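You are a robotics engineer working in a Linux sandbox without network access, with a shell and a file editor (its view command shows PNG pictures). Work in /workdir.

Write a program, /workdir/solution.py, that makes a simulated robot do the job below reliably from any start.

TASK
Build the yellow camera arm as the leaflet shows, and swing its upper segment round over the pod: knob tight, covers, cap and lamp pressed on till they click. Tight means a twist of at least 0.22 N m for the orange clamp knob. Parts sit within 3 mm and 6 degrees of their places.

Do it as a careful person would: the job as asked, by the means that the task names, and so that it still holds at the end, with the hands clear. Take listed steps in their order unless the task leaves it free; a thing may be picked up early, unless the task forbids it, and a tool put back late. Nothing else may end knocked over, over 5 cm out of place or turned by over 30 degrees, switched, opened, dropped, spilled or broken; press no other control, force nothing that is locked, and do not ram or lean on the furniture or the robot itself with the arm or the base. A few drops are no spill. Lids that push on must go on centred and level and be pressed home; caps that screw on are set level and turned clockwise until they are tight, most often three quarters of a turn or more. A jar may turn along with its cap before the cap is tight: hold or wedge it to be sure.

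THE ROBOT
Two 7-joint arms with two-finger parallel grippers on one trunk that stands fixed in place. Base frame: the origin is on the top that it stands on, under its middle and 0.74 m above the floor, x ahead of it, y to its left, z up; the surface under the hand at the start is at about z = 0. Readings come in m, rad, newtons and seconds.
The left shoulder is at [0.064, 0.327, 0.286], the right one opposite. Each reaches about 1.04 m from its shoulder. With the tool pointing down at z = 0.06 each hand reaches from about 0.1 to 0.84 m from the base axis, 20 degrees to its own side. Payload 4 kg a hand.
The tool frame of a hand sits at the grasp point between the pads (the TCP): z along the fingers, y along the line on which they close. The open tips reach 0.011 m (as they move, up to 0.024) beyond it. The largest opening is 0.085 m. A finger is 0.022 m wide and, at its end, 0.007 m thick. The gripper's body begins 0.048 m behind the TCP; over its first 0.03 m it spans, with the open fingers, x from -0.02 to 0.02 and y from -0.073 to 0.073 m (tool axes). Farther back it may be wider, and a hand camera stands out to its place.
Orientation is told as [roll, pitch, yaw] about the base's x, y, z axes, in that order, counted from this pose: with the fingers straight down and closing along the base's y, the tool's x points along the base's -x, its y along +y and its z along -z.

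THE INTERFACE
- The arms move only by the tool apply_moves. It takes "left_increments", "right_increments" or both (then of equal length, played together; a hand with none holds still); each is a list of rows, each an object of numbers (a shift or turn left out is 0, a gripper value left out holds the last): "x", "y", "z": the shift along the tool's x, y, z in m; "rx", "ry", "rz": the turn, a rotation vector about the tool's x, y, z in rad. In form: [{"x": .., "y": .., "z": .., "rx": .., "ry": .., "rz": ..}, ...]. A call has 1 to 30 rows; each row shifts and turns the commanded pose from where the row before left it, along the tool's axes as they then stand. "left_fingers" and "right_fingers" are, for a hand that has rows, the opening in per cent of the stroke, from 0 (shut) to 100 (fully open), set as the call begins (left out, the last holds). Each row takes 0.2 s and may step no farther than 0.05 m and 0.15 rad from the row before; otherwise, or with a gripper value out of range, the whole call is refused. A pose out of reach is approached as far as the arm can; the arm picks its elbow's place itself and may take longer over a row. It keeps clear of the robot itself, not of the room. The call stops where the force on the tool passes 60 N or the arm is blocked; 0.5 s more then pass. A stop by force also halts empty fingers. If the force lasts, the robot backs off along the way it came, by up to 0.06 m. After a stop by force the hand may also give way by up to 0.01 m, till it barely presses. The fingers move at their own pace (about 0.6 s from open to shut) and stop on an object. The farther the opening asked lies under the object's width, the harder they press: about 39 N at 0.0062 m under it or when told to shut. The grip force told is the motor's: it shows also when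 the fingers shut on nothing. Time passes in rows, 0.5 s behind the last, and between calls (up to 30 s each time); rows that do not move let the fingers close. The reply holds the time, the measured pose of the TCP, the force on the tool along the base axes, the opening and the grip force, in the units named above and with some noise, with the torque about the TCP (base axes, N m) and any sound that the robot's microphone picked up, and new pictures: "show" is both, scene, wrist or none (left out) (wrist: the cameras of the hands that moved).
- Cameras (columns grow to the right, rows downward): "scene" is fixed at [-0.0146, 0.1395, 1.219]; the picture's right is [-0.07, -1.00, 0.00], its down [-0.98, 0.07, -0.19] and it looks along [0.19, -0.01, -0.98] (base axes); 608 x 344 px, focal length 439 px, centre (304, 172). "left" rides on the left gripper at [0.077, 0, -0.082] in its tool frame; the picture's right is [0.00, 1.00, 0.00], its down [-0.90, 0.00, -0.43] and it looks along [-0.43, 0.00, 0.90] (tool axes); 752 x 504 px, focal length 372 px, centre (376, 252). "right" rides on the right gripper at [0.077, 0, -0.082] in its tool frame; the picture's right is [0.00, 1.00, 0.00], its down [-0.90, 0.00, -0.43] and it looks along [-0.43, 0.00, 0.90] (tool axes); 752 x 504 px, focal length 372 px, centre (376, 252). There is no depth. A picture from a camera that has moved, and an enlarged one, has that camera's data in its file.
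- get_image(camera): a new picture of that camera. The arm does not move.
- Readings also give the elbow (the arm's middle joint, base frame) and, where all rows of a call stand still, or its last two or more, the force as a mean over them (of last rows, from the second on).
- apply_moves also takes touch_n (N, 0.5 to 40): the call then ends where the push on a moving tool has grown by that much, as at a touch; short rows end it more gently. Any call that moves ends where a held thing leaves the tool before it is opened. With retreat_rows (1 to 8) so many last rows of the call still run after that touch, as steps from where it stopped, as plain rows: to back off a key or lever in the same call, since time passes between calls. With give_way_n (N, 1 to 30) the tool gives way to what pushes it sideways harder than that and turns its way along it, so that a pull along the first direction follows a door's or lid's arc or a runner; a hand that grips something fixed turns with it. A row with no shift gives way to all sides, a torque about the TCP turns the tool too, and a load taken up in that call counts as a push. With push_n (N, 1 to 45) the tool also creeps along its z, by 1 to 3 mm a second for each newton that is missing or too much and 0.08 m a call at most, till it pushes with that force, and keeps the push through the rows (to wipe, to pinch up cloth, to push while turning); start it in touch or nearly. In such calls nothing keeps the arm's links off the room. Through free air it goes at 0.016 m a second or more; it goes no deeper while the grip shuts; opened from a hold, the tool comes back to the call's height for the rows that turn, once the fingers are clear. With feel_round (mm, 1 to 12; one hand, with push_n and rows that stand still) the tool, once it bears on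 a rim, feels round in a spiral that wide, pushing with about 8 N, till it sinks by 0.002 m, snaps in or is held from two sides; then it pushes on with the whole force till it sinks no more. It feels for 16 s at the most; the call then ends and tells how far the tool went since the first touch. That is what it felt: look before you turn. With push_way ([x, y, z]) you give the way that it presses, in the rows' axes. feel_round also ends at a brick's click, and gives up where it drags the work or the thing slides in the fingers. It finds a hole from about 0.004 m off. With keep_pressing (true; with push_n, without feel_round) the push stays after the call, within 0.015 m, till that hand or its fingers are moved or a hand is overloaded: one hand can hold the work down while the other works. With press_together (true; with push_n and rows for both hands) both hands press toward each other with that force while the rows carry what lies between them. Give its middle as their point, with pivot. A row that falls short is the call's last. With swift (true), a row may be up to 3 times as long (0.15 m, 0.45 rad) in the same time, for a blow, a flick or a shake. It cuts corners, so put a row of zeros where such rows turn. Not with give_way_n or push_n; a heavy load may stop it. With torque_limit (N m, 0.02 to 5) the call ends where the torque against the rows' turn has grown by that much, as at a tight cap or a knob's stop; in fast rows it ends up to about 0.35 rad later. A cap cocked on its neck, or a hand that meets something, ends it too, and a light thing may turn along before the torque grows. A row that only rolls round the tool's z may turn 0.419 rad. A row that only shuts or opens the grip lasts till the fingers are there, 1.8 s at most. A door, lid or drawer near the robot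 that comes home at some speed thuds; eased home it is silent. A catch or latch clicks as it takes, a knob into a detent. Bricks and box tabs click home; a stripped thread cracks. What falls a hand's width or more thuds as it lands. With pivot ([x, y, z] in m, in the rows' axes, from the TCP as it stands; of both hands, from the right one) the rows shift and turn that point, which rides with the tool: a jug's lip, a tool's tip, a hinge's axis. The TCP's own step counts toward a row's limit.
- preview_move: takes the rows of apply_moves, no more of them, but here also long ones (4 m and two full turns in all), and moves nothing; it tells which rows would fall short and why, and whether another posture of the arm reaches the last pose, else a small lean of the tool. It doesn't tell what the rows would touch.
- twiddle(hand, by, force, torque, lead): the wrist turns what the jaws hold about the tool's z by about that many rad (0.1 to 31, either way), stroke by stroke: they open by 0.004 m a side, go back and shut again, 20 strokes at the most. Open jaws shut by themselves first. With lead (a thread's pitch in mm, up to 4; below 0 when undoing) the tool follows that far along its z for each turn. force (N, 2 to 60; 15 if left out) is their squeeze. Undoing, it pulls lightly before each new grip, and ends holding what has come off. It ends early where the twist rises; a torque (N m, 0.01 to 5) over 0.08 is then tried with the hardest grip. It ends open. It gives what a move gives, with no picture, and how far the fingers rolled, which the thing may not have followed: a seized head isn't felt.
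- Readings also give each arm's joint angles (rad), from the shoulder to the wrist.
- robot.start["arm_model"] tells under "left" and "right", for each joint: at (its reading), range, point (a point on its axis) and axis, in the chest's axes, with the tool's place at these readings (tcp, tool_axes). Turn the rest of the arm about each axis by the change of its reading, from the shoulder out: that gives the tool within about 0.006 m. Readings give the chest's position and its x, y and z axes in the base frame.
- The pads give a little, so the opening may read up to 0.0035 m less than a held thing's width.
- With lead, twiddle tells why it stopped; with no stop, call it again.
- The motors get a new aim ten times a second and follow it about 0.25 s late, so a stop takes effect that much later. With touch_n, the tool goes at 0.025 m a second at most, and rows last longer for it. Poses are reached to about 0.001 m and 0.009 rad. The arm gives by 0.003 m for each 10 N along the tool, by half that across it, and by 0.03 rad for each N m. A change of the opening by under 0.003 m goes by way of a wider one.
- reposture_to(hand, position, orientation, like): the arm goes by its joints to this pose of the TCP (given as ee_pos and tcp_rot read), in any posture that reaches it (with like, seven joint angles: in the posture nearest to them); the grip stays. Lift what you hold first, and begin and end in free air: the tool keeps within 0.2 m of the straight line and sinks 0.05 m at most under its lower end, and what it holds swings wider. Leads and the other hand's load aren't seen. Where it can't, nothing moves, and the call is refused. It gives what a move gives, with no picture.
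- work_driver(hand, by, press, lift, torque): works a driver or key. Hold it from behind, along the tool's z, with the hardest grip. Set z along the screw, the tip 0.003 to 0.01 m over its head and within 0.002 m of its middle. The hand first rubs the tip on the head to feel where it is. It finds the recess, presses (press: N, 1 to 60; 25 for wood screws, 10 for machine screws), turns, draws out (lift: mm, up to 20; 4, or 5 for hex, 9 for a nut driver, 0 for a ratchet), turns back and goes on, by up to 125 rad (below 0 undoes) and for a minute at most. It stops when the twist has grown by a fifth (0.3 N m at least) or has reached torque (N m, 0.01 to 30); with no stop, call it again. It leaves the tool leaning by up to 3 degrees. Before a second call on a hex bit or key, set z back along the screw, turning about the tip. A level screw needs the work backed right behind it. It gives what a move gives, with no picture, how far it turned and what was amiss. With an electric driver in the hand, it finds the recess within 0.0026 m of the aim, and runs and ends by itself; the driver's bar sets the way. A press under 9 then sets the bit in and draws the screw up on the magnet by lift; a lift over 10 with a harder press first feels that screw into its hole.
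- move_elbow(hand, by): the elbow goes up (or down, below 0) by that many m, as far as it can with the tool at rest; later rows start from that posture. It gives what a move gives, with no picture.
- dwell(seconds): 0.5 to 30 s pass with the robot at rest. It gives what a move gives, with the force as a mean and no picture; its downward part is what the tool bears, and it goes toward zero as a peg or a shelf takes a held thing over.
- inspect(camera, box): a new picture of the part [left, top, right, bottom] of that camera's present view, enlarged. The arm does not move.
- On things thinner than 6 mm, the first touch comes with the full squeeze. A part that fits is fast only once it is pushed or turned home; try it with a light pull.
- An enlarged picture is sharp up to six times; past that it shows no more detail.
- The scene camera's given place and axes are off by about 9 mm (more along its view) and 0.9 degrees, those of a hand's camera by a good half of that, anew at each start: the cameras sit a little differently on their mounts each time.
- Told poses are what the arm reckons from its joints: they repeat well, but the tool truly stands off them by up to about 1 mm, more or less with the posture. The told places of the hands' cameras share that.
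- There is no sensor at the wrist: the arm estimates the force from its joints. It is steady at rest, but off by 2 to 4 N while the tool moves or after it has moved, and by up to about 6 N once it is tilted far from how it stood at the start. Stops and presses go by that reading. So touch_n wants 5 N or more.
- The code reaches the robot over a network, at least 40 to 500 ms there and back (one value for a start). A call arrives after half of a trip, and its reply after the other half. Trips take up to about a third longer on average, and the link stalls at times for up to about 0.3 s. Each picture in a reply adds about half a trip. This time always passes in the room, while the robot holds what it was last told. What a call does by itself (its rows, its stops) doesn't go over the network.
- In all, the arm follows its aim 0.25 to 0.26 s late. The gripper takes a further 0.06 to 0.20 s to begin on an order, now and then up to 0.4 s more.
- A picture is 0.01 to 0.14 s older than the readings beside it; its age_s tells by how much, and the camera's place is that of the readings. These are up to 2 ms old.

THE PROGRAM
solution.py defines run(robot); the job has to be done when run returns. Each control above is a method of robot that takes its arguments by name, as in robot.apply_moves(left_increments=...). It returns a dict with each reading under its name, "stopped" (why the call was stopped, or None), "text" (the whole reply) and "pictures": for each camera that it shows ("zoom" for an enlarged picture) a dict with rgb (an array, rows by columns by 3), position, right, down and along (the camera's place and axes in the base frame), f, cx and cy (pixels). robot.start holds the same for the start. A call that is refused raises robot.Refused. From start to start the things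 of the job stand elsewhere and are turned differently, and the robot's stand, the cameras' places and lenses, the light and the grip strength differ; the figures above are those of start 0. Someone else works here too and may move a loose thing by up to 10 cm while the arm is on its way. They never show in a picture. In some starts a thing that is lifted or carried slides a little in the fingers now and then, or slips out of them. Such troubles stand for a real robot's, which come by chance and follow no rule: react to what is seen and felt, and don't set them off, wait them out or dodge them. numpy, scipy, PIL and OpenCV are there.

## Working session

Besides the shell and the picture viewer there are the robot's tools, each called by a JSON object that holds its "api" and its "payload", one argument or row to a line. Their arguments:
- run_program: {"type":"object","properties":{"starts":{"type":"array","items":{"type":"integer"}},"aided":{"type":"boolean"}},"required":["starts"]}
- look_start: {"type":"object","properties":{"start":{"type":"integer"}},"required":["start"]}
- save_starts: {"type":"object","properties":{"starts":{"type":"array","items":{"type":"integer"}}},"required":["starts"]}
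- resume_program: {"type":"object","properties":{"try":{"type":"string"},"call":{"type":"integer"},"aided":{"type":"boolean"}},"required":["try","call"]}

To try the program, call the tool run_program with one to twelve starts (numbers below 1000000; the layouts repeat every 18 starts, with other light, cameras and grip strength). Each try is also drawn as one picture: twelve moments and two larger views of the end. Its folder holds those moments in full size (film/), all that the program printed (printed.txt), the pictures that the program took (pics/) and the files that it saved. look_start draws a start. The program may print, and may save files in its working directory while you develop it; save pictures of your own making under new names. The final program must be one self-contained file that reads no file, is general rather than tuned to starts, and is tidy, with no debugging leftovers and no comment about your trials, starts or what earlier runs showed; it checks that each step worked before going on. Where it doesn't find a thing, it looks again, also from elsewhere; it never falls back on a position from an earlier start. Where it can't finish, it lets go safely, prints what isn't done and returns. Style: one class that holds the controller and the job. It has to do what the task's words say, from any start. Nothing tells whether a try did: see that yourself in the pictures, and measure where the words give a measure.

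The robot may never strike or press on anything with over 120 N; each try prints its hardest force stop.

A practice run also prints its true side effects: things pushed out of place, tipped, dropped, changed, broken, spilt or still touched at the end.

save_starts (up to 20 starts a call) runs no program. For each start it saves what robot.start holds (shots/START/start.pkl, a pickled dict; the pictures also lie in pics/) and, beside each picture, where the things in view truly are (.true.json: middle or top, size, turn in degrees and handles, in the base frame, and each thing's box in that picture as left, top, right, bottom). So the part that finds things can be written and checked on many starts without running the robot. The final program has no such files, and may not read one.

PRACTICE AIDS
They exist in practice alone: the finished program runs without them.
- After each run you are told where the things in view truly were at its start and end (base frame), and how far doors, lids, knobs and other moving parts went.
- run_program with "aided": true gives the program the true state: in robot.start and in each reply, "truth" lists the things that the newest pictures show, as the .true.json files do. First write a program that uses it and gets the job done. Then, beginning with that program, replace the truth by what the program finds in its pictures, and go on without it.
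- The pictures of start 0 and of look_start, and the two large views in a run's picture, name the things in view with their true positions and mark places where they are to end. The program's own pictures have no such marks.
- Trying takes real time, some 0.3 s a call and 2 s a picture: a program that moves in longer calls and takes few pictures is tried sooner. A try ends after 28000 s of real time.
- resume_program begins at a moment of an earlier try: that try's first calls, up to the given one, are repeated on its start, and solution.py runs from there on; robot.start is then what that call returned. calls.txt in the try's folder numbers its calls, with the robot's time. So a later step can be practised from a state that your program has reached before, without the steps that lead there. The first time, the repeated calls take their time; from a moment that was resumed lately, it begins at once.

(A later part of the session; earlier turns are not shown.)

```bash
cd /workdir/dev; sed -n 258,317p src/30_motion.py
```

```text
        return short[1:]

    def reposture(self, arm, goal, splits=3):
        """Moves joint by joint, in halves where the way is long or the robot refuses it whole."""
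        poses = self.forward(arm, np.linspace(arm.q, goal, 9))[0]
        if norm(np.diff(poses[:, :3, 3], axis=0), axis=1).sum() < 0.6 or not splits:
            angles = Rotation.from_matrix(poses[-1, :3, :3] * (-1, 1, -1)).as_euler('xyz')
            try:
                return self.call('reposture_to', hand=arm.side, position=poses[-1, :3, 3].tolist(),
                                 orientation=angles.tolist(), like=goal.tolist())
            except self.robot.Refused:
                if not splits:
                    raise
        reply = self.reposture(arm, (arm.q + goal) / 2, splits - 1)
        return reply if reply['stopped'] else self.reposture(arm, goal, splits - 1)

    def follow(self, arm, goal):
        """One straight joint move: by rows where the elbow won't wander, else joint by joint."""
        path = self.line(arm, arm.q, goal)
        expected = [arm.q]
        for pose in self.forward(arm, path[1:])[0]:
            expected.append(self.approach(arm, expected[-1], pose, 2))
        expected = np.array(expected)
        rows_work = self.slack(arm, expected).min() > 0.02 and len(self.free_part(arm, expected, path[[0, -1]], 0.015)) == len(path)
        drift = abs(expected[-1] - goal).max()
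        if not rows_work or drift > 0.45 or self.slack(arm, expected[-1]) < min(0.25, self.slack(arm, goal) - 0.03):
            try:
                return self.reposture(arm, goal)
            except self.robot.Refused:
                if not rows_work:
                    raise
        return self.glide(arm, *self.forward(arm, self.line(arm, arm.q, goal)[1:])[0], pace=0.048)

    def other(self, arm):
        return self.arms[arm is self.arms[0]]

    def go(self, arm, goal):
        for q in self.route(arm, goal):
            reply = self.follow(arm, q)
            if reply['stopped'] or norm(arm.pose - self.forward(arm, q)[0]) > 0.06:
                raise RuntimeError(f'the {arm.side} arm was held up on its way')

    def park(self, arm):
        """Turns an arm away to its own side or, where the wall is too near for that, raises it."""
        roll = np.clip(arm.q[6], -2, 2)
        turned = np.array([self.tucked(azimuth, roll, 0.25) for azimuth in np.linspace(0, -1.9, 8)])
        raised = np.array([(azimuth, -0.1, 0, 0.65, 0, 0.7, roll) for azimuth in (0.4, 0.8, 1.2)])
        if self.clearance(arm, turned, arm.width, with_other=False).min() > 0.01:
            rest = turned[-1]
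        else:
            rest = raised[np.minimum(self.clearance(arm, raised, arm.width), 0.05).argmax()]
        self.go(arm, rest)
        arm.parked = True

    def travel(self, arm, goal):
        """Takes an arm to a posture, once the other one is out of the way."""
        if not self.other(arm).parked:
            self.park(self.other(arm))
        arm.parked = False
        self.go(arm, goal)
```

```bash
cd /workdir/dev; cat src/50_finding.py
```

```text
    # ---- Finding things

    @functools.cache
    def template(self, name, lean):
        """The edges of a resting thing from above, at the level where most of them lie."""
        shape, rest = SHAPES[name], turn('y', lean * DEG)
        rest = shift(*-self.bounds(name, rest).mean(0)[:2], -self.lowest(name, rest)) @ rest
        edges = self.edges_from(np.array([0, 0, 0.3]), [(shape, rest)], 0.0015)
        near = np.exp(-((edges[:, 2] - edges[:, 2:3]) / 0.007) ** 2)
        best = np.argmax(near.sum(1) * (0.02 + edges[:, 2]) ** 0.3)
        reach = norm(edges[:, :2], axis=1).max()
        turned = lean % 180 or shape[0].core.any()
        yaws = np.arange(0, 180 if name in ('short', 'long') else 360, 7.5 if turned else 360) * DEG
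        return Record(points=edges[:, :2] @ (1, 1j), values=-near[best] / near[best].sum() * np.exp(2j * heading(edges[:, 3:])),
                      level=edges[best, 2], rest=rest, reach=reach, cell=np.clip(reach / 20, 0.0017, 0.007), yaws=yaws)

    def candidates(self, view, name, lean=0, count=3, deck=None):
        """The poses in which the edges and the colour of a thing, at rest on the bench or a deck, suit a view best."""
        template, floor = self.template(name, lean), self.top_of(deck)
        colour = self.painted(view, self.colour_of(name, template.rest))
        cell, eye, level = template.cell, view.pose[:3, 3], floor + template.level
        spots = self.on_level(view, np.argwhere(colour[::3, ::3])[:, ::-1] * 3, level)
        spots = spots[(norm(spots - eye, axis=1) < 1.7 * eye[2]) & self.in_sight(view, spots) & self.over(deck, spots), :2]
        if len(spots) < 4:
            return []
        low = spots.min(0) - 2 * template.reach
        size = [next_fast_len(int(span / cell)) for span in spots.max(0) + 2 * template.reach - low]
        points = np.dstack(np.broadcast_arrays(*np.meshgrid(*(a + cell * np.arange(n) for a, n in zip(low, size))), level))
        pixels, shown = self.pixels(view, points).astype('f4'), self.in_sight(view, points, 6)
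        sharp = cv2.GaussianBlur(view.image, (0, 0), max(0.3, 0.4 * cell * view.f / (eye[2] - level)))
        flat, colour, mat, fresh = (cv2.remap(image, pixels, None, cv2.INTER_LINEAR)
                                    for image in (sharp, colour, self.painted(view, 'mat'), view.fresh))
        span = int(2 * template.reach / cell)
        weight = np.minimum(cv2.blur(colour * shown, (span, span)) / 0.04, 1) * (1 + cv2.blur(mat, (2 * span, 2 * span)))
        weight *= self.over(deck, points)
        field = fft2(self.edge_field(flat, 0.8) * shown * fresh)
        scores = []
        for yaw in template.yaws:
            spots, mask = template.points * np.exp(1j * yaw) / cell, np.zeros(size[::-1], 'c8')
            np.add.at(mask, (np.round(spots.imag).astype(int) % size[1], np.round(spots.real).astype(int) % size[0]),
                      template.values * np.exp(2j * yaw))
            scores.append(ifft2(field * fft2(mask).conj()).real * weight)
        scores, found = np.array(scores), []
        while len(found) < count and scores.max() > 0.25:
            k, v, u = np.unravel_index(scores.argmax(), scores.shape)
            found.append(shift(*points[v, u, :2], floor) @ turn('z', template.yaws[k]) @ template.rest)
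            scores[np.cos(template.yaws - template.yaws[k]) > -0.5, max(v - span // 3, 0):v + span // 3, max(u - span // 3, 0):u + span // 3] = 0
        return found

    def outline(self, view, name, pose):
        """The pixels that a thing covers, and the share of its edges that is in sight."""
        eye = carry(inv(pose), view.pose[:3, 3])[0]
        points = carry(pose, np.vstack([self.contours(s, eye, 0.004)[:, :3] for s in SHAPES[name] if not s.hollow]))
        mask = np.zeros(view.rgb.shape[:2], np.uint8)
        cv2.fillConvexPoly(mask, cv2.convexHull(np.round(self.pixels(view, points)).astype(np.int32)), 1)
        return mask, self.in_sight(view, points).mean()

    def frame_of(self, name, pose):
        """A level frame in the middle of a thing, with x along its length."""
        return shift(*self.bounds(name, pose).mean(0)) @ turn('z', heading(pose[:, 2 * self.lies(pose)]))

    @staticmethod
    def lies(pose):
        return int(abs(pose[2, 2]) < 0.7)

    @staticmethod
    def colour_of(name, pose):
        """The pod is as white as the washer but for its lid."""
        return 'washer' if name == 'pod' and pose[2, 2] < 0.7 else name

    def top_of(self, deck):
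        """The height of the plate, of a segment of the yellow arm, or of the bench."""
        return self.poses[deck][2, 3] + SHAPES[deck][0].high if deck else 0.0

    def over(self, deck, points):
        if deck is None:
            return True
        s = SHAPES[deck][0]
        return norm(np.maximum(abs(carry(inv(self.poses[deck]), points) - s.at)[..., :2] - s.core, 0), axis=-1) < s.radius

    def floor_under(self, point):
        return max(self.top_of(deck) for deck in (None, *DECKS)
                   if deck is None or deck in self.poses and self.top_of(deck) < point[2] + 0.005 and self.over(deck, point))

    def sighting(self, view, name, pose, depth=0):
        """Fits a thing that rests near this pose, and scores it by its edges, its colour and what is round it."""
        middle, bottom = self.bounds(name, pose).mean(0), self.lowest(name, pose)
        floor = bottom if depth else self.floor_under(middle)
        pose = shift(*(view.pose[:3, 3] - middle) * (floor - bottom) / (view.pose[2, 3] - middle[2])) @ pose
        spread, turned = 0.002 + 0.002 * (name == 'arm'), self.lies(pose) or SHAPES[name][0].core.any()
        found = self.fit([(view, [(SHAPES[name], pose)])], self.frame_of(name, pose),
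                         (spread, spread, depth or 0.002 * self.lies(pose), 0, 0, 0.04 * turned),
                         self.others(name, middle) if depth else ())
        pose = found.move @ pose
        mask, shown = self.outline(view, name, pose)
        around = cv2.dilate(mask, np.ones((9, 9), np.uint8)) - mask
        colour = self.colour_of(name, pose)
        colour = min(1, cv2.mean(self.painted(view, colour), mask)[0] / COLOURS[colour].share)
        ground = max(cv2.mean(self.painted(view, 'arm' if floor > 0.05 else 'mat'), around)[0], 0.5 * (floor > 0))
        return Record(name=name, pose=pose, middle=self.bounds(name, pose).mean(0),
                      score=found.support * colour * shown * (0.5 + 0.5 * ground))

    def others(self, name, point):
        """The shapes and poses of the other things near a point."""
        poses = {**self.poses, **{arm.held: arm.pose @ arm.hold for arm in self.arms if arm.held}}
        return [(SHAPES[other], pose) for other, pose in poses.items() if other != name and norm(pose[:3, 3] - point) < 0.3]

    def refit(self, view, name, pose, spread, frame=None, within=1.0):
        """Fits one thing to a view; all the others near it only hide it."""
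        frame = self.frame_of(name, pose) if frame is None else frame
        found = self.fit([(view, [(SHAPES[name], pose)])], frame, spread, self.others(name, frame[:3, 3]), within)
        found.pose = found.move @ pose
        return found

    def likeliest_rest(self, view, name, pose):
        """Of all the ways in which a part may rest where it was seen, the one that explains the most edges."""
        middle = self.bounds(name, pose).mean(0)
        spot = shift(*middle[:2], self.floor_under(middle)) @ turn('z', heading(pose[:, 0]))
        poses = [spot @ turn('z', yaw * DEG) @ self.template(name, lean).rest
                 for lean in (0, *TUMBLES[name]) for yaw in range(0, 360, 24 if lean % 180 else 360)]
        fits = [self.refit(view, name, each, (0.004, 0.004, 0.001, 0, 0, 0.12 * self.lies(each) + 0.03 * (len(PARTS[name].turns) < 3)))
                for each in poses]
        return max(fits, key=lambda found: found.count * (found.support - 0.35)).pose

    def unexplained(self, view, name):
        """A view without the edges of all known things but one."""
        known = np.zeros(view.fresh.shape, 'f4')
        for other in self.poses.keys() - {name}:
            points = self.edges_from(view.pose[:3, 3], [(SHAPES[other], self.poses[other])], 0.002)[:, :3]
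            columns, rows = np.round(self.pixels(view, points[self.in_sight(view, points)])).astype(int).T
            known[rows, columns] = 1
        return Record(**{**vars(view), 'fresh': 1 - cv2.dilate(known, cv2.getStructuringElement(cv2.MORPH_ELLIPSE, (7, 7)))})

    def place_of(self, name):
        return self.poses[PARTS[name].base] @ PARTS[name].place

    def at_place(self, name):
        """Whether a part stands upright in the mouth of its place, at whatever depth."""
        offset = (self.poses[name] - self.place_of(name))[:3, 3]
        return self.poses[name][2, 2] > 0.9 and norm(offset[:2]) < 0.005 and -0.005 < offset[2] < PARTS[name].entry

    def hunt(self, view, name):
        """Sightings of a part that may have fallen: anyhow and anywhere within reach, or into its place."""
        masked, spec, spots = self.unexplained(view, name), PARTS[name], []
        seen = [self.sighting(masked, name, pose) for deck in (None, *self.poses.keys() & DECKS[1:])
                for lean in LEANS.get(name, (0,)) + TUMBLES.get(name, ())
                for pose in self.candidates(masked, name, lean, 2 if deck else 5, deck)]
        seen = [each for each in seen if self.thing_distance(self.arms[0], each.middle, self.loose, False) > 0
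                and carry(inv(self.poses['rig']), each.middle)[0, 0] < 0.2]
        for each in sorted(seen, key=lambda sighting: -sighting.score):
            if name in TUMBLES and len(spots) < 3 and all(norm(each.middle - spot) > 0.025 for spot in spots):
                spots.append(each.middle)
                seen.append(self.sighting(masked, name, self.likeliest_rest(masked, name, each.pose)))
        seen += [self.sighting(view, name, shift(z=height) @ self.place_of(name), 0.002)
                 for height in np.arange(spec.proud, spec.entry, 0.008)]
        for each in seen:
            each.score *= 0.75 ** sum(each.score < 0.6 and norm(each.middle - spot) < 0.025 for spot in self.failures)
        return seen

    def best_sightings(self):
        """For each loose thing its best sighting, where no better one of another thing has that spot."""
        best = {}
        for each in sorted(self.sightings, key=lambda sighting: -sighting.score):
            if each.name not in best and all(norm((each.middle - other.middle)[:2]) > 0.025 for other in best.values()):
                best[each.name] = each
        return best

    def forget(self, name):
        """Drops what was seen of a thing, and of anything on its spot."""
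        middle = self.bounds(name, self.poses.pop(name)).mean(0)
        self.sightings = [each for each in self.sightings if each.name != name and norm((each.middle - middle)[:2]) > 0.025]
        self.last_seen[name] = middle
        self.loose.discard(name)

    def lose(self, name):
        self.forget(name)
        self.loose.add(name)

    def failure(self, name, what):
        """Loses a part, marks the spot as doubtful, and returns the error that tells why."""
        self.lose(name)
        self.failures.append(self.last_seen[name])
        return RuntimeError(f'the {name} {what}')

    def notice(self, view):
        """Notes the loose things that a view shows."""
        seen = [self.sighting(view, name, pose) for name in sorted(self.loose - self.last_seen.keys())
                for lean in LEANS.get(name, (0,)) for pose in self.candidates(view, name, lean)]
        seen = [each for each in seen if each.score > 0.38]
        seen += [each for name in self.loose & self.last_seen.keys() for each in self.hunt(view, name) if each.score > 0.3]
        self.sightings += seen
        self.poses = {name: pose for name, pose in self.poses.items() if name not in self.loose}
        self.poses.update({name: each.pose for name, each in self.best_sightings().items()})
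        self.chart(view, [each for each in seen if each.name in self.poses and norm(each.pose[:3, 3] - self.poses[each.name][:3, 3]) < 0.015])

    def chart(self, view, known):
        """Maps the bare mat behind the plate; from the first unknown thing backwards all counts as taken."""
        bare = self.painted(view, 'mat')
        for each in known:
            bare = np.maximum(bare, cv2.dilate(self.outline(view, each.name, each.pose)[0], np.ones((9, 9), np.uint8)))
        cells = carry(self.poses['rig'], REAR)
        shown = cv2.remap(bare, self.pixels(view, cells).astype('f4'), None, cv2.INTER_LINEAR)
        self.bare |= (shown > 0.5) & self.in_sight(view, cells)
        taken = cv2.morphologyEx((~self.bare).astype(np.uint8), cv2.MORPH_OPEN, np.ones((3, 3), np.uint8))
        self.clutter = CELL * (cv2.distanceTransform(1 - np.maximum.accumulate(taken), cv2.DIST_L2, 5) - 0.5)

    def view_at(self, point, distance, points=None):
        """Takes whichever empty hand suits best over a point and returns what it sees, if any gets there."""
        yaws, leans = np.meshgrid(np.arange(0, 360, 30) * DEG + self.random.uniform(0, 0.5), np.array([0, -14, -28, 15]) * DEG)
        cameras = shift(*point) @ turn('z', yaws.ravel()) @ DOWN @ turn('x', leans.ravel() + 0.1) @ shift(z=-distance)
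        sight = np.array([(*carry(LENS, np.array([0, 0, z]))[0], 0.03) for z in np.arange(0.12, distance - 0.12, 0.05)])
        options = []
        for arm in self.arms:
            q, slack = self.inverse(arm, cameras @ turn('x', -0.1) @ inv(LENS))
            usable = (slack > 0.1) & (self.clearance(arm, q, FULLY_OPEN, with_other=False) > 0.03) & (arm.held is None)
            blocked = np.clip(0.04 - self.clearance(arm, q, arm.width, sight.reshape(-1, 4)), 0, 0.05)
            costs = 0.4 * norm(q - arm.q, axis=1) + 3 * abs(leans.ravel() + 0.1) + 60 * blocked
            options += [(cost, arm, posture) for cost, posture in zip(costs[usable], q[usable])]
        if not options:
            return None
        _, arm, q = min(options, key=lambda option: option[0])
        self.travel(arm, q)
        if arm.width < FULLY_OPEN - 0.005:
            self.set_fingers(arm, FULLY_OPEN)
        return self.look(arm, points)

    def spot_rig(self, view):
        """Looks for the rig in one view and notes it if it shows clearly."""
        for pose in self.candidates(view, 'rig'):
            found = self.fit([(view, [(SHAPES['rig'], pose)])], pose @ shift(-0.05, -0.1), (0.004, 0.004, 0, 0, 0, 0.03))
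            if found.support > 0.65 and found.count > 300:
                self.poses['rig'] = found.move @ pose
                return True
        return False

    def find_rig(self):
        """Calibrates the cameras and finds the rig, turning the hands about where they are if need be."""
        for arm in self.arms:
            arm.first_view = self.view_of(arm, self.robot.start['pictures'][arm.side])
            self.calibrate(arm, arm.first_view)
        if any(self.spot_rig(arm.first_view) for arm in self.arms):
            return
        for roll in (0, 1.5, -1.5):
            for arm in self.arms:
                self.go(arm, self.tucked(arm.q[0], roll))
                view = self.look(arm)
                self.calibrate(arm, view)
                if self.spot_rig(view):
                    return
        raise RuntimeError('the base plate is not in sight')

    def look_over(self, spot):
        """Looks down on a spot of the bench from well above, and notes what is there."""
        view = self.view_at(spot, 0.42)
        if view is not None:
            self.notice(view)

    def search(self, name):
        """Looks about till a loose thing shows clearly, beginning round the spot where it was last."""
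        spots, near = carry(self.poses['rig'], SURVEY), self.last_seen.get(name)
        if near is not None:
            spots = np.array([near * (1, 1, 0), *spots[np.argsort(norm(spots - near, axis=1))]])
        for count, spot in enumerate([*spots, *spots + self.random.uniform(-0.12, 0.12, spots.shape) * (1, 1, 0)]):
            best = self.best_sightings().get(name)
            if best and best.score > (0.55 if count < 2 else 0.45 if count < 6 else 0.3):
                return
            self.look_over(spot)

    def survey(self):
        """Finds the rig, then the parts and whatever else stands on the bench."""
        self.find_rig()
        for arm in self.arms:
            self.notice(arm.first_view)
        for spot in carry(self.poses['rig'], SURVEY):
            self.look_over(spot)
        for name in PARTS:
            self.search(name)
        return True
```

```bash
cd /workdir/dev; cat src/60_handling.py
```

```text
    # ---- Choosing grasps

    @staticmethod
    def bounds(name, pose):
        """The corners of the box round a part."""
        low = np.min([s.at + (*-s.core - s.radius, s.low) for s in SHAPES[name]], 0)
        high = np.max([s.at + (*s.core + s.radius, s.high) for s in SHAPES[name]], 0)
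        return carry(pose, np.stack(np.meshgrid(*zip(low, high)), -1).reshape(-1, 3))

    @staticmethod
    def lowest(name, pose):
        """The height of a part's lowest point."""
        up = pose[2, :3]
        return pose[2, 3] + min(up @ s.at - abs(up[:2]) @ s.core + (s.profile @ (-norm(up[:2]), up[2])).min()
                                for s in SHAPES[name] if not s.hollow)

    def grasps(self, name, tilt, direct):
        """Tool poses that take a part from where it is, with the closing line level."""
        pose, spec = self.poses[name], PARTS[name]
        drop = 0.0035 + 0.0075 * (np.cos(tilt) + abs(np.sin(tilt)))
        places = [spec.along] if direct else spec.along + np.unique(np.linspace(-0.7, 0.7, 5) * SHAPES[name][0].core[0])
        if pose[2, 2] > 0.7:
            middles = (pose @ shift(places, 0, spec.tips))[:, :3, 3] + (0, 0, drop)
        else:
            middles = (pose @ shift(places, 0, spec.pinch))[:, :3, 3]
            middles[:, 2] = np.maximum(middles[:, 2], self.lowest(name, pose) + 0.0015 + drop)
        count = 2 if self.lies(pose) else max(len(spec.turns), 2 - direct)
        yaws = heading(pose[:, 2 * self.lies(pose)]) + np.linspace(0, 2 * np.pi, count, endpoint=False)
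        tools = turn('z', yaws) @ DOWN @ turn('y', tilt) @ shift(z=0.011 - fingertip(spec.width))
        return (shift(*middles.T)[:, None] @ tools).reshape(-1, 4, 4)

    def skewed(self, tools, yaw, roll, opening, floor):
        """Tool poses turned about the upright and rolled sideways at the TCP, and kept above a floor."""
        level = shift(*tools[:, :3, 3].T) @ turn('z', heading(tools[:, :, 1]))
        tools = level @ turn('z', yaw) @ turn('y', roll) @ inv(level) @ tools
        balls = self.hand_balls(opening)
        return shift(z=np.maximum(floor + 0.0005 - (carry(tools, balls[:, :3])[..., 2] - balls[:, 3]).min(1), 0)) @ tools

    @staticmethod
    def leans_in_reach(name, hold):
        """The leans at which a part can be set down from this hold, before hand or camera meet the bench."""
        leans = np.array(LEANS.get(name, (0,)) + TIPPING.get(name, ()) + TUMBLES.get(name, ())) * DEG
        leans = np.concatenate([leans, -leans])
        tilts = np.arctan2(hold[0, 2], -hold[2, 2]) + leans
        return leans[(tilts < 62 * DEG) & (tilts > -53 * DEG)]

    def rate(self, arm, ways, width, skip):
        """Postures along ways (rows of poses that begin in the tightest place), and what each way costs."""
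        q, slack = self.inverse(arm, ways.reshape(-1, 4, 4))
        q, slack = q.reshape(*ways.shape[:2], 7), slack.reshape(ways.shape[:2]).min(1)
        costs = np.full(len(ways), np.inf)
        usable = (slack > 0.06) & (abs(np.diff(q, axis=1)).max((1, 2)) < 1.2)
        if usable.any():
            clear = self.clearance(arm, q[usable].reshape(-1, 7), width, skip=skip, with_other=False)
            clear = clear.reshape(-1, ways.shape[1])
            tight = np.clip(1 - clear[:, 1:].min(1) / 0.009, 0, None)
            costs[usable] = np.where(clear.min(1) > -0.0003, 6 * tight ** 2 + 8 * np.maximum(0.22 - slack[usable], 0), np.inf)
        return q, costs + 0.05 * norm(q[:, -1] - arm.q, axis=1) + 4 * np.maximum(q[:, 0, 0] - 1.6, 0) + 0.3 * arm.parked

    @staticmethod
    def cheapest(options):
        return min((option for option in options if option.cost < np.inf), key=lambda option: option.cost, default=None)

    @staticmethod
    def pick_ways(tools):
        """For each grasp the poses back along the fingers to where the hand looks, and the one that lifts."""
        back = tools[:, None] @ shift(z=[0, -0.008, -0.03, -0.075])
        return np.concatenate([back, shift(z=0.06) @ tools[:, None]], 1)

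    def best_place(self, arm, name, hold):
        """The cheapest way down to a part's place; it ends above and aside, where the camera sees past the part."""
        spec, options = PARTS[name], []
        tools = shift(z=spec.drop) @ self.poses[spec.base] @ spec.place @ spec.turns @ inv(hold)
        away = self.poses['rig'][:3, 0] if name == 'arm' else tools[:, :3, 0] * (1, 1, 0)
        for aside, high in ((-0.08, 0.035), (0.08, 0.035), (0, 0.035)) if name == 'arm' else ((-0.02, 0.035), (-0.02, 0.075)):
            ways = shift(z=np.array([0, 0, 0.5, 1, 1]) * (spec.entry - spec.drop) + (0, 0.008, 0.004, 0.01, high)) @ tools[:, None]
            ways[:, -1, :3, 3] += aside * away
            q, costs = self.rate(arm, ways, spec.width + 0.008, {name})
            shut = self.clearance(arm, q[:, 0], spec.width, None, {name}, with_other=False)
            room = self.clearance(arm, q[:, -1], spec.width, self.load_balls(name, hold), {name}, with_other=False)
            costs += 3 * (1 + tools[:, 2, 2]) + np.where((shut > -0.0015) & (room > 0.004), len(options), np.inf)
            options.append(Record(cost=costs.min(), way=ways[costs.argmin()], q=q[costs.argmin()]))
            if options[-1].cost < 1 + len(options):
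                break
        return min(options, key=lambda option: option.cost)

    def plan(self, name, direct, skew=(0, 0)):
        """The cheapest way for a hand to take a part: `direct` to its place, or to set it down in a better way.

        The more tries have failed, the more the choice is left to chance, so that they are not just repeated.
        """
        pose, options = self.poses[name], []
        opening = min(PARTS[name].width / np.cos(skew[0]) + 0.022 * abs(np.tan(skew[0])) + 0.014, FULLY_OPEN)
        for tilt in TILTS[:TILT_COUNTS.get(name, (8, 7))[direct]]:
            tools = self.grasps(name, tilt, direct)
            holds = inv(tools) @ pose
            ways = self.pick_ways(self.skewed(tools, *skew, opening, self.lowest(name, pose)))
            leans = 0 if direct or name not in TUMBLES else np.array([min(abs(self.leans_in_reach(name, hold)), default=np.inf) for hold in holds])
            for arm in self.arms:
                q, costs = self.rate(arm, ways, opening, {name})
                costs += 2 * abs(tilt) + 10 * leans + 30 * abs(carry(inv(holds), np.zeros(3))[:, 0, 0] - PARTS[name].along)
                costs += self.random.uniform(0, max(0, len(self.failures) - 1), len(costs))
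                for i in np.argsort(costs)[:1 if len(ways) > 2 else 2]:
                    if costs[i] < min([np.inf] + [option.cost for option in options]):
                        cost = costs[i] + (self.best_place(arm, name, holds[i]).cost if direct else 0)
                        options.append(Record(arm=arm, way=ways[i], q=q[i], cost=cost, hold=holds[i], opening=opening, direct=direct))
        return self.cheapest(options)

    def free_spot(self, arm):
        """A way to set the held part down on the mat, if possible such that it can be taken to its place next."""
        name, count = arm.held, 3000
        leans = self.random.choice([*self.leans_in_reach(name, arm.hold)] or [0], count)
        rests = {lean: shift(z=-self.lowest(name, turn('y', lean))) @ turn('y', lean) for lean in set(leans)}
        spots = self.poses['rig'] @ shift(*self.random.uniform((-0.38, -0.6), (0, 0.4), (count, 2)).T)
        poses = spots @ turn('z', self.random.uniform(-np.pi, np.pi, count)) @ np.array([rests[lean] for lean in leans])
        poses = poses @ turn('z', np.pi / 2 - heading(arm.hold[1]))
        balls = self.load_balls(name, np.eye(4))
        centres = carry(poses, balls[:, :3])
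        room = (self.thing_distance(arm, centres, (), False) - balls[:, 3]).min(1)
        depths = carry(inv(self.poses['rig']), centres)[..., 0]
        room = np.minimum(room, 0.04) * (depths.min(1) > -0.42) * ((depths + balls[:, 3]).max(1) < 0.02)
        poses = poses[np.argsort(-room, kind='stable')[:min(600, np.sum(room > 0.015))]]
        opening = PARTS[name].width + 0.014
        ways = self.pick_ways(self.skewed(poses @ inv(arm.hold), 0, 0, opening, 0))
        q, costs = self.rate(arm, ways, opening, ())
        costs += 200 * ((ways[:, 0] @ arm.hold)[:, 2, 3] - poses[:, 2, 3])
        costs += 3 * (1 + ways[:, 0, 2, 2]) + 10 * np.arccos(np.clip(poses[:, 2, 2], -1, 1)) * (name in TUMBLES)
        options = []
        for i in np.argsort(costs + self.random.uniform(0, 2, len(costs)))[:60]:
            self.poses[name] = poses[i]
            onward = self.plan(name, True) or self.plan(name, False)
            options.append(Record(way=ways[i], q=q[i], cost=costs[i] + (onward.cost + 20 * (not onward.direct) if onward else 60)))
            if len(options) > 15 and min(option.cost for option in options) < 20:
                break
        del self.poses[name]
        return self.cheapest(options)

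    # ---- Handling parts

    @staticmethod
    def abreast(arm, pose):
        """A pose raised or lowered to the tool's present height."""
        return shift(z=arm.pose[2, 3] - pose[2, 3]) @ pose

    def set_fingers(self, arm, opening):
        return self.play(arm, [np.zeros(6)], opening=opening)

    def confirm(self, view, name, spread):
        """Corrects the pose of a loose part from a close view, and returns the correction."""
        found = self.refit(view, name, self.poses[name], spread)
        if found.support < 0.33:
            raise self.failure(name, 'is not where it was seen')
        sunk = max(0, -self.lowest(name, found.pose))
        sight = view.pose[:3, 3] - self.bounds(name, found.pose).mean(0)
        move = shift(*sight * sunk / sight[2]) @ found.move
        self.poses[name] = move @ self.poses[name]
        return move

    def examine(self, name):
        """Finds a loose part, looks closely if it lies on its side or may have fallen, and returns the doubt about its pose."""
        if name in self.loose:
            self.search(name)
        if name not in self.poses:
            raise RuntimeError(f'the {name} is not in sight')
        corners = self.bounds(name, self.poses[name])
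        tumbled = name in TUMBLES and name in self.last_seen and not self.at_place(name)
        view = None
        if tumbled or self.lies(self.poses[name]) or self.at_place(name):
            view = self.view_at(corners.mean(0), 0.24, corners + 0.3 * (corners - corners.mean(0)))
        if view and self.at_place(name):
            self.confirm(view, name, (0.002, 0.002, 0.003, 0, 0, 0.03 * (len(PARTS[name].turns) < 3)))
        if view and tumbled:
            self.poses[name] = self.likeliest_rest(view, name, self.poses[name])
        if not self.lies(self.poses[name]):
            return 0.003, 0.003, 0, 0, 0, 0.03 * (len(PARTS[name].turns) < 3)
        if not view:
            return 0.003, 0.003, 0.003, 0, 0.06, 0.05
        self.confirm(view, name, (0.003, 0.003, 0.003, 0, 0.06, 0.05))
        return 0.001, 0.001, 0.003, 0, 0.06, 0.02

    def fetch(self, name, spread):
        """Takes a loose part; returns the arm, which notes how often it may try the part's place."""
        spec = PARTS[name]
        plan = self.plan(name, True) or next(filter(None, (self.plan(name, False, skew) for skew in SKEWS)), None)
        if plan is None:
            raise self.failure(name, 'is out of reach')
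        arm = plan.arm
        self.set_fingers(arm, plan.opening)
        self.travel(arm, plan.q[3])
        tool = self.confirm(self.look(arm, self.bounds(name, self.poses[name])), name, spread) @ plan.way[0]
        self.glide(arm, tool @ shift(z=-0.02))
        self.glide(arm, tool, pace=0.006, touch_n=8)
        if norm(arm.pose[:3, 3] - tool[:3, 3]) < 0.004:
            self.set_fingers(arm, spec.shut_to)
        if arm.grip < 1 or not spec.width - 0.004 < arm.width < plan.opening - 0.01:
            self.set_fingers(arm, plan.opening)
            self.glide(arm, plan.way[3], pace=0.02)
            raise self.failure(name, 'was missed')
        arm.held, arm.hold = name, inv(arm.pose) @ tool @ plan.hold
        arm.hold[1, 3] -= carry(arm.hold, np.array([spec.along, 0, spec.pinch]))[0, 1]
        arm.tries, self.heard = 2 * plan.direct, ''
        self.forget(name)
        self.glide(arm, shift(z=0.06) @ arm.pose, pace=0.02)
        return arm

    def check_hold(self, arm, view):
        """Measures how the held part sits in the fingers; returns how far that is from what was thought."""
        pose, pads = arm.pose @ arm.hold, arm.pose @ shift(z=0.012)
        found = self.refit(view, arm.held, pose, (0.0015, 0.0007, 0.001, 0.004, 0.03, 0.004), pads)
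        if found.support < 0.55:
            wide = self.refit(view, arm.held, pose, (0.005, 0.0007, 0.005, 0, 0.15, 0), pads)
            wide = self.refit(view, arm.held, wide.pose, (0.0015, 0.0007, 0.002, 0.004, 0.04, 0.004), pads)
            found = wide if wide.support > found.support + 0.08 else found
        if found.support > 0.35:
            arm.hold = inv(arm.pose) @ found.pose
        return norm(self.bounds(arm.held, arm.pose @ arm.hold) - self.bounds(arm.held, pose), axis=1).max()

    def let_go(self, arm, then):
        """Opens the fingers and draws the hand up and on to a pose; the part is taken to stay as it is."""
        name, arm.held = arm.held, None
        self.poses[name] = arm.pose @ arm.hold
        self.set_fingers(arm, PARTS[name].width + 0.01)
        self.glide(arm, shift(z=then[2, 3] - arm.pose[2, 3]) @ arm.pose, then, pace=0.015)

    def set_down(self, arm):
        """Puts the held part on a free spot of the mat."""
        name = arm.held
        self.check_hold(arm, self.look(arm, self.bounds(name, arm.pose @ arm.hold)))
        spot = self.free_spot(arm)
        if spot is None:
            raise RuntimeError(f'there is no spot to set the {name} down')
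        self.travel(arm, spot.q[-1])
        self.glide(arm, shift(z=0.015) @ spot.way[0], pace=0.02)
        self.glide(arm, shift(z=-0.002) @ spot.way[0], pace=0.003, touch_n=6)
        self.let_go(arm, spot.way[-1])
        self.lose(name)

    def push(self, arm, force, **options):
        return self.play(arm, [np.zeros(6)] * 8, push_n=force, push_way=(-arm.pose[2, :3]).tolist(), **options)

    def seat(self, arm, tool):
        """Lowers the held part till the tool has this pose, by feel if need be; returns the height that is left.

        Each new touch starts from where the last one left the hand, so the part slides down a chamfer. The
        yellow arm is held far from its bore and would bind on the post, unless its elbow end is kept up.
        """
        name, spec = arm.held, PARTS[arm.held]
        entry, aim = spec.entry - spec.drop, tool
        for first in (True, False, False, False):
            bore = aim @ arm.hold @ shift(BORE)
            aim = bore @ turn('y', 1.1 * DEG * (name == 'arm')) @ inv(bore) @ aim
            if first:
                self.glide(arm, self.abreast(arm, aim), shift(z=entry + 0.006) @ aim, pace=0.015)
            self.glide(arm, self.abreast(arm, aim), shift(z=0 if spec.drop else -0.003) @ aim, pace=0.003, touch_n=10)
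            gap = (arm.pose @ inv(tool) @ bore)[2, 3] - bore[2, 3] if name == 'arm' else arm.pose[2, 3] - tool[2, 3]
            if gap < spec.proud + 0.002:
                return gap
            aim = shift(z=-gap) @ arm.pose
        if name != 'arm':
            self.push(arm, 15, feel_round=3)
            gap = arm.pose[2, 3] - tool[2, 3]
        return gap

    def click_home(self, arm):
        """Pushes harder and harder till the click is heard."""
        for force in (13, 17, 22, 28, 35):
            if 'snap' not in self.heard:
                self.push(arm, force)
        return 'snap' in self.heard

    def press(self, name, goal):
        """Presses a part that stands proud of its place home with the fingertips; returns the hand."""
        spec, top = PARTS[name], PRESS_SPOTS[name]
        tilts, yaws = (grid.ravel() for grid in np.meshgrid(TILTS[:3], np.arange(0, 360, 30) * DEG))
        tools = goal @ shift(top[0], 0, top[1] + 0.011 * abs(np.sin(tilts))) @ turn('z', yaws) @ DOWN @ turn('y', tilts) @ shift(z=-fingertip(top[2]))
        ways = shift(z=np.array([0.003, 0.012, spec.entry + 0.01, spec.entry + 0.04])) @ tools[:, None]
        options = []
        for arm in self.arms:
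            q, costs = self.rate(arm, ways, top[2], {name, 'lower', 'upper'})
            costs += 5 * abs(tilts)
            options.append(Record(arm=arm, cost=costs.min(), way=ways[costs.argmin()], q=q[costs.argmin()]))
        plan = self.cheapest(options)
        if plan is None:
            raise RuntimeError(f'no hand can press on the {name}')
        arm = plan.arm
        self.travel(arm, plan.q[-1])
        self.set_fingers(arm, top[2])
        self.glide(arm, shift(z=self.poses[name][2, 3] - goal[2, 3]) @ plan.way[1], pace=0.01)
        self.glide(arm, shift(z=-0.006) @ plan.way[0], pace=0.003, touch_n=10)
        clicked = name not in CLICKING or self.click_home(arm)
        for force in (20, 35):
            if arm.pose[2, 3] > plan.way[0][2, 3] - 0.001:
                self.push(arm, force)
        self.glide(arm, plan.way[-1], pace=0.015)
        self.set_fingers(arm, spec.width + 0.01)
        if not clicked:
            raise self.failure(name, 'did not click')
        return arm

    def put(self, arm):
        """Takes the held part over its place, measures both there, and puts it in."""
        name, spec = arm.held, PARTS[arm.held]
        for _ in range(3):
            place = self.best_place(arm, name, arm.hold)
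            if place.cost == np.inf:
                raise RuntimeError(f'the {name} sits badly in the fingers')
            self.travel(arm, place.q[-1])
            goal = shift(z=-spec.drop) @ place.way[0] @ arm.hold
            mouth = shift(*carry(goal, np.array([BORE * (name == 'arm'), 0, spec.entry]))[0])
            view = self.look(arm, np.vstack([self.bounds(name, arm.pose @ arm.hold), self.bounds(name, goal), mouth[:3, 3]]))
            if self.check_hold(arm, view) < 0.006:
                break
        base = self.refit(view, spec.base, self.poses[spec.base], (0.002, 0.002, 0.0007, 0, 0, 0.003), mouth, 0.09)
        if base.support > 0.4:
            self.poses[spec.base], goal = base.pose, base.move @ goal
        gap = self.seat(arm, shift(z=spec.drop) @ goal @ inv(arm.hold))
        if gap > (0.04 if name == 'arm' else spec.proud + 0.003):
            self.glide(arm, shift(z=place.way[-1, 2, 3] - arm.pose[2, 3]) @ arm.pose, pace=0.01)
            raise RuntimeError(f'the {name} did not go in')
        home = self.click_home(arm) if name in CLICKING else gap < spec.proud + 0.003
        if name == 'knob':
            level = shift(*goal[:2, 3], (goal @ inv(arm.hold))[2, 3]) @ turn('z', heading(arm.pose[:, 0])) @ DOWN
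            self.tighten(arm, level)
        else:
            self.let_go(arm, place.way[-1])
        self.check_place(arm if home else self.press(name, goal), name, goal)

    def check_place(self, arm, name, goal):
        """Makes sure that a part that was let go sits in its place; looks from elsewhere if this hand can't tell."""
        corners = self.bounds(name, goal)
        self.poses[name] = goal
        for distance in (0, 0.17, 0.24)[arm is None:]:
            view = self.view_at(corners.mean(0), distance, corners) if distance else self.look(arm, corners)
            found = view and self.refit(view, name, goal, (0.001, 0.001, 0.003, 0, 0, 0.01 * (len(PARTS[name].turns) < 3)))
            if found and found.support > 0.42 and abs(found.step[2]) < 0.004:
                self.poses[name] = shift(z=-found.step[2]) @ found.pose
                return
        raise self.failure(name, 'does not show in its place')

    def tighten(self, arm, tool):
        """Screws the knob down in strokes, where the hand has room to turn, till it bears the twist.

        Where it binds long before the end of its thread, it is gripped level anew and tried again.
        """
        name, arm.held = arm.held, None
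        self.poses[name] = arm.pose @ arm.hold
        self.set_fingers(arm, 0.056)
        rolls = np.arange(-60, 61) / 10
        q, slack = self.inverse(arm, tool @ turn('z', rolls))
        barred = np.nonzero((slack < 0.1) | (self.clearance(arm, q, arm.width, skip={name}) < 0.003))[0]
        first, last = rolls[max([0, *barred[barred < 60] + 1])], rolls[min([120, *barred[barred > 60] - 1])]
        stroke = np.clip(last - first - 0.6, 0.5, 2.4)
        first, roll, turned, stops = (first + last - stroke) / 2, 0.0, 0.0, 0
        for _ in range(int(90 / stroke)):
            lifted = shift(z=max(0.001, PARTS[name].proud - turned * PITCH / (2 * np.pi))) @ tool
            self.glide(arm, *lifted @ turn('z', np.linspace(roll, first, 3)[1:]))
            reply = self.call('twiddle', hand=arm.side, by=float(stroke), force=20, torque=0.32, lead=PITCH / MM)
            roll, turned = first + stroke, turned + reply.get('fingers rolled', 0)
            stops = stops + 1 if reply['stopped'] else 0
            if stops >= (1 if turned > 25 else 4):
                break
        self.glide(arm, shift(z=0.06) @ arm.pose, pace=0.015)
        if 'torque' not in str(reply['stopped']):
            raise self.failure(name, 'did not get tight')
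```

```bash
cd /workdir/dev; cat src/70_job.py tail.py common.py t_j.py t_d.py lg.sh vv.py
```

```text
    # ---- The job

    def leave_in_place(self, name):
        """Presses home a part that has dropped into its place; returns False if it has to be taken out again."""
        if name == 'knob' or not self.at_place(name):
            return False
        pose = self.poses[name]
        height = pose[2, 3] - self.place_of(name)[2, 3]
        if len(self.failures) % 2 if name in PRESS_SPOTS else height > 0.003:
            return False
        self.forget(name)
        self.poses[name], goal = pose, shift(z=-height) @ pose
        self.check_place(self.press(name, goal) if name in PRESS_SPOTS else None, name, goal)
        return True

    def mount(self, name):
        """One try at getting a part into its place, or else into a better pose; returns whether it is in."""
        arm = next((arm for arm in self.arms if arm.held), None)
        if arm is None:
            spread = self.examine(name)
            if self.leave_in_place(name):
                return True
            arm = self.fetch(name, spread)
        if not arm.tries:
            self.set_down(arm)
            return False
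        arm.tries -= 1
        self.put(arm)
        return True

    def swing_way(self):
        """Poses of the upper segment from where it is to its detent, and back about the post till the head is over the pod."""
        upper, post = self.poses['upper'], shift(*self.poses['rig'][:3, 3])
        angle = (heading(upper[:, 0]) - heading(post[:, 3] - upper[:, 3]) + 1) % (2 * np.pi) - 1
        swung = upper @ turn('z', SWING - angle)
        head, pod = (inv(post) @ pose for pose in (swung @ PARTS['sleeve'].place, self.poses['pod']))
        back = (heading(pod[:, 3]) - heading(head[:, 3]) + np.pi) % (2 * np.pi) - np.pi
        arc = upper @ turn('z', np.linspace(0, SWING - angle, 25))
        return np.array([*arc, post @ turn('z', back) @ inv(post) @ swung]), angle, back

    def swing_plan(self):
        """The cheapest hold on the free end of the upper segment, for its whole way or else for half of it."""
        way, options = self.swing_way()[0], []
        grips = np.array([shift(x, 0, 0.0405 + 0.011 * (np.cos(tilt) + abs(np.sin(tilt)))) @ turn('z', yaw) @ DOWN @ turn('y', tilt)
                          @ shift(z=-0.011) for x in (0.1, 0.07) for yaw in (0, np.pi) for tilt in TILTS[:5]])
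        for arm, last in ((arm, last) for arm in self.arms for last in (26, 13)):
            ways = way[:last:4] @ grips[:, None]
            ways = np.concatenate([ways[:, :1], shift(z=0.06) @ ways[:, :1], ways[:, 1:], shift(z=0.06) @ ways[:, -1:]], 1)
            q, costs = self.rate(arm, ways, 0.056, {'upper'})
            costs += 6 * (1 + grips[:, 2, 2]) - 20 * grips[:, 0, 3] - 0.3 * last
            options.append(Record(arm=arm, last=last, cost=costs.min(), q=q[costs.argmin()], grip=grips[costs.argmin()]))
        return self.cheapest(options)

    def swing(self):
        """Returns whether a look shows the upper segment over the pod, and swings it there if not."""
        plan, upper = self.swing_plan(), self.poses['upper']
        if plan is None:
            raise RuntimeError('no hand can get at the upper segment')
        arm = plan.arm
        self.set_fingers(arm, 0.056)
        self.travel(arm, plan.q[1])
        found = self.refit(self.look(arm, self.bounds('upper', upper)), 'upper', upper, (0.003, 0.003, 0, 0, 0, 0.03))
        self.poses['upper'] = found.pose
        way, angle, back = self.swing_way()
        self.poses['lower'] = found.pose @ turn('z', -angle)
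        if found.support < 0.4:
            raise RuntimeError('the upper segment is not where it was thought to be')
        if angle > SWING - 1.5 * DEG and abs(back) < 0.4 * DEG:
            return True
        self.glide(arm, way[0] @ plan.grip, pace=0.015)
        self.set_fingers(arm, 0.036)
        self.glide(arm, *way[1:plan.last][::1 if angle < SWING - 10 * DEG else 8] @ plan.grip)
        self.poses['upper'] = way[plan.last - 1]
        self.set_fingers(arm, 0.056)
        self.glide(arm, shift(z=0.06) @ arm.pose, pace=0.02)
        return False

    def persist(self, tries, step, *arguments):
        """Runs a step till it tells that it is done, anew after each trouble; returns whether it got done."""
        for _ in range(tries):
            try:
                if step(*arguments):
                    return True
            except self.troubles as trouble:
                print(f'Trouble: {trouble}.')
        return False

    def build(self):
        """Takes the leaflet's steps in their order, for as long as each works."""
        while self.to_do:
            name, self.failures, self.heard = self.to_do[0], [], ''
            if not (self.persist(8, self.swing) if name == 'swing' else self.persist(14, self.mount, name)):
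                return
            if self.to_do.pop(0) == 'arm':
                self.poses['lower'] = self.poses['upper'] = self.poses.pop('arm')

    def stand_back(self):
        """Sets down what a hand still holds, and takes both hands away from the work."""
        for arm in self.arms:
            if arm.held:
                self.set_down(arm)
        for arm in self.arms:
            if 'rig' in self.poses and not arm.parked:
                self.park(arm)
        return True

    def run(self):
        if self.persist(3, self.survey):
            self.build()
        self.persist(3, self.stand_back)
        print(f'Not done: {", ".join(dict.fromkeys(self.to_do))}.' if self.to_do else 'The camera arm is built.')
def run(robot):
    CameraArmBuilder(robot).run()
import pickle, time, os, traceback, builtins
NAMES={'bronze thrust ring':'ring','yellow jointed arm':'arm','red locating pin':'pin','test pod':'pod','thick washer':'washer','nylon sleeve':'sleeve','round camera':'camera','orange clamp knob':'knob','long cable cover':'long','short cable cover':'short','grey elbow cap':'cap','green signal lamp':'lamp','parts holder':'holder','camera arm upper segment':'upper'}
class Spy:
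    """keeps the newest truth"""
    def __init__(s,r): s.r=r; s.truth={}; s.n=0
    def __getattr__(s,k):
        f=getattr(s.r,k)
        if not callable(f) or k=='Refused': return f
        def g(**a):
            x=f(**a); s.n+=1
            if k in('inspect','get_image'): s.truth={NAMES[t['name']]:t for t in x.get('truth') or [] if t['name'] in NAMES}
            return x
        return g
def print(*a,**k):
    builtins.print(*a,**k)
    with open('log.txt','a') as f:
        builtins.print('%6.1f'%getattr(Dev,'now',0),'PRINT',*a,file=f)
        import sys
        if sys.exc_info()[0] not in (None,RuntimeError): f.write(traceback.format_exc())
def r1(x,n=1): return np.round(np.asarray(x,float),n).tolist()
class Dev(CameraArmBuilder):
    """Logs calls, keeps pictures."""
    def log(self,*a):
        with open('log.txt','a') as f: builtins.print('%6.1f'%getattr(Dev,'now',0),*a,file=f)
    def note(self,r):
        Dev.now=r['time']; self.last=r; return super().note(r)
    def call(self,control,**k):
        try: return super().call(control,**k)
        except self.robot.Refused as e:
            self.log('REFUSED',control,str(e)[:300],k.get('hand'),r1(self.arms[k.get('hand')=='right'].q,2),r1(k.get('like',0),2),r1(k.get('position',0),3)); self.last=None; raise
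        finally:
            r=self.last
            if r is not None and control!='dwell':
                side=k.get('hand') or ('left' if 'left_increments' in k else 'right')
                arm=self.arms[side=='right']
                known=('time','left_','right_','chest','left joints','right joints')
                extra=[l for l in r['text'].split('\n') if l and not l.startswith(known)]
                opts={a:(len(b) if a.endswith('increments') else r1(b,2) if not isinstance(b,(str,bool)) else b) for a,b in k.items() if a not in('like','position','orientation','hand','push_way')}
                self.log(' #%d'%self.robot.n,control[:5],side[0],' '.join('%s=%s'%(a.replace(side+'_','')[:9],b) for a,b in opts.items()),'p',r1(arm.pose[:3,3]*1000),'w%.1f'%(arm.width*1000),'g%.0f'%r[side+'_gripper_force'],'F',r[side+'_ft_force'],('q',r1(arm.q,2)) if control=='twiddle' else '','STOP' if r['stopped'] else '',' | '.join(e[:260] for e in extra if not e.startswith(('pic','Pic','scene','truth'))))
    def look(self,arm,points=None):
        v=super().look(arm,points); self.nv=getattr(self,'nv',0)+1
        d=dict(vars(v)); d.pop('image'); d.pop('fresh'); d.update(poses=dict(self.poses),held=arm.held,hold=arm.hold,side=arm.side,width=arm.width,lens=arm.lens,truth=self.robot.truth)
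        d['rgb']=cv2.imencode('.jpg',v.rgb,[cv2.IMWRITE_JPEG_QUALITY,97,cv2.IMWRITE_JPEG_SAMPLING_FACTOR,cv2.IMWRITE_JPEG_SAMPLING_FACTOR_444])[1]
        pickle.dump(d,open('v%03d.pkl'%self.nv,'wb')); self.log('VIEW',self.nv,arm.side,'zoom %.1f'%(v.f/372)); return v
    quiet=False
    def likeliest_rest(self,view,name,pose):
        self.quiet=True
        try: return super().likeliest_rest(view,name,pose)
        finally: self.quiet=False
    def refit(self,view,name,pose,spread,frame=None,within=1.0):
        r=super().refit(view,name,pose,spread,frame,within)
        if self.quiet: return r
        t=self.robot.truth.get(name); e=''
        if t and name not in('upper',):
            c=carry(r.pose,np.array([0.107*(name=='arm'),0,t['size'][2]/2]))[0]; e='err %s tilt %s'%(r1((c-t['centre'])*1000),t['tilt'])
        self.log('   fit',name,r1(r.step*np.repeat([1000,1/DEG],3)),'sup %.2f n %d'%(r.support,r.count),e); return r
    def mount(self,name):
        self.log('=====',name,'#%d'%self.robot.n); self.save(); return super().mount(name)
    def swing(self):
        self.log('=====','swing','#%d'%self.robot.n); self.save(); ok=super().swing(); self.log('SWING',ok,r1(np.array(self.swing_way()[1:])/DEG,2)); return ok
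    def save(self):
        d={k:v for k,v in vars(self).items() if k not in('robot','last','troubles')}
        d['arms']=[Record(**{**vars(a),'first_view':Record(f=a.first_view.f,centre=a.first_view.centre,rgb=np.zeros((504,752,0)))}) for a in self.arms]
        pickle.dump(d,open('state%d.pkl'%self.robot.n,'wb'))
    def plan(self,name,direct,skew=(0,0)):
        p=super().plan(name,direct,skew)
        if (p or direct) and not any(a.held for a in self.arms): self.log('PLAN',name,direct,r1(np.array(skew)/DEG),'lean %.0f'%(np.arccos(np.clip(self.poses[name][2,2],-1,1))/DEG),p and (p.arm.side,r1(p.cost),r1(np.arccos(-p.way[0][2,2])/DEG)))
        return p
    def seat(self,arm,tool):
        ok=super().seat(arm,tool); self.log('SEAT',arm.held,r1(ok*1000),r1((arm.pose-tool)[:3,3]*1000),'tilt %.0f'%(np.arccos(-tool[2,2])/DEG)); return ok
    def lose(self,name):
        self.log('LOSE',name); super().lose(name)
    def notice(self,view):
        super().notice(view); self.log('SEEN',' '.join('%s%d%s'%(n[:4],100*e.score,'@%.0f'%(np.arccos(max(-1,e.pose[2,2]))/DEG) if e.pose[2,2]<0.9 else '') for n,e in self.best_sightings().items()))

def resumed(robot,runs,steps=1):
    """runs: list of (run, call); picks the one whose time matches"""
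    import glob
    for run,call in runs:
        d=pickle.load(open('/workdir/runs/%s/state%d.pkl'%(run,call),'rb'))
        if all(abs(a.q-robot.start[a.side+'_joint angles']).max()<0.02 for a in d['arms']): break
    else: raise SystemExit('no state')
    b=Dev.__new__(Dev); b.__dict__.update(d); b.robot=Spy(robot); b.robot.n=call; b.troubles=(RuntimeError,ValueError,robot.Refused); b.note(robot.start); b.failures=[]
    if 'to_do' not in d:
        nm=[l.split()[2] for l in open('/workdir/runs/%s/log.txt'%run) if ' ===== ' in l and l.split()[3]=='#%d'%call][0]
        b.to_do=list(STEPS[STEPS.index(nm):])
    b.to_do=b.to_do[:steps]
    return b
def run(robot):
    b=Dev(Spy(robot))
    try: b.run()
    except Exception as e:
        print('FAILED',repr(e)); b.log(traceback.format_exc())
    b.log('CPU %.0f'%time.process_time())
class Dropper(Dev):
    def put(self,arm):
        name=arm.held; rng=self.rng
        if name not in self.dropped:
            self.dropped.add(name)
            if rng.random()<(0.25 if name=='arm' else 0.45):
                place=self.best_place(arm,name,arm.hold)
                if place.cost<np.inf:
                    self.travel(arm,place.q[-1]); mode=rng.choice(['look','above','mid','mid'])
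                    if mode=='above': self.glide(arm,self.abreast(arm,place.way[0]),place.way[3],pace=0.015)
                    if mode=='mid':
                        for _ in range(20):
                            T=shift(*rng.uniform(-0.08,0.08,2),0.02)@arm.pose; q,sl=self.inverse(arm,T[None])
                            if sl[0]>0.1 and self.clearance(arm,q,arm.width,self.load_balls(name,arm.hold))[0]>0.02 and carry(inv(self.poses['rig']),T[:3,3])[0,0]<0.03:
                                self.travel(arm,q[0]); break
                    print('DROP',name,mode)
                    self.set_fingers(arm,PARTS[name].width+0.03)
        return super().put(arm)
def run(robot):
    b=Dropper(Spy(robot)); b.dropped=set(); b.rng=np.random.default_rng(int(robot.start['pictures']['left']['rgb'].sum()))
    try: b.run()
    except Exception as e:
        print('FAILED',repr(e)); b.log(traceback.format_exc())
    b.log('CPU %.0f'%time.process_time())
#!/bin/bash
# lg.sh run [from] [to] : compact log
f=$(ls -d /workdir/runs/$1 /workdir/runs/$1* 2>/dev/null|head -1)/log.txt
awk -v a="${2:-0}" -v b="${3:-99999}" '$1+0>=a && $1+0<=b' $f | grep -v ' dwell ' | sed -e 's/increment=/n/; s/q3 [-0-9.]*//; s/, /,/g; s/  */ /g; s/stopped in row/row/; s/ (left hand)//; s/ (right hand)//; s/the force on the tool changed by as much as was asked.*/touch/; s/push_way=[^ ]*//' | cut -c1-${W:-210}
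"""vv.py run n[:name] ... : views with the model drawn on (poses as they stood before the fit)"""
from off import *
def getv(run,n):
    d=pickle.load(open((glob.glob('/workdir/runs/%s/v%03d.pkl'%(run,n))+glob.glob('/workdir/runs/%s*/v%03d.pkl'%(run,n)))[0],'rb')); v=Record(**d)
    if v.rgb.ndim<3: v.rgb=cv2.imdecode(v.rgb,1)
    v.image=cv2.GaussianBlur(np.sqrt(v.rgb.astype('f4')/255),(0,0),0.7); v.fresh=np.ones(v.rgb.shape[:2],'f4'); return v
if __name__=='__main__':
  ims=[];names=[]; n_=len(sys.argv)-2; W=752 if n_<=4 else 600 if n_<=9 else 450; H=W*504//752
  for a in sys.argv[2:]:
    run=sys.argv[1]
    if '/' in a: run,a=a.split('/')
    n,*nm=a.split(':'); v=getv(run,int(n)); P=dict(v.poses)
    if v.held: P[v.held]=v.tool@v.hold
    nm=[x for x in nm if x in P]
    ims.append(draw(v,[(SHAPES[x],P[x]) for x in nm],crop=False,size=(W,H)) if nm else cv2.resize((255*(v.rgb/255.)**0.75).astype('u1'),(W,H),interpolation=cv2.INTER_AREA)); names.append(a)
  if os.path.exists('/workdir/dev/t.png'): os.remove('/workdir/dev/t.png')
  sheet(ims,min(n_,2 if n_<=4 else 3 if n_<=9 else 4),(W,H),names)
```

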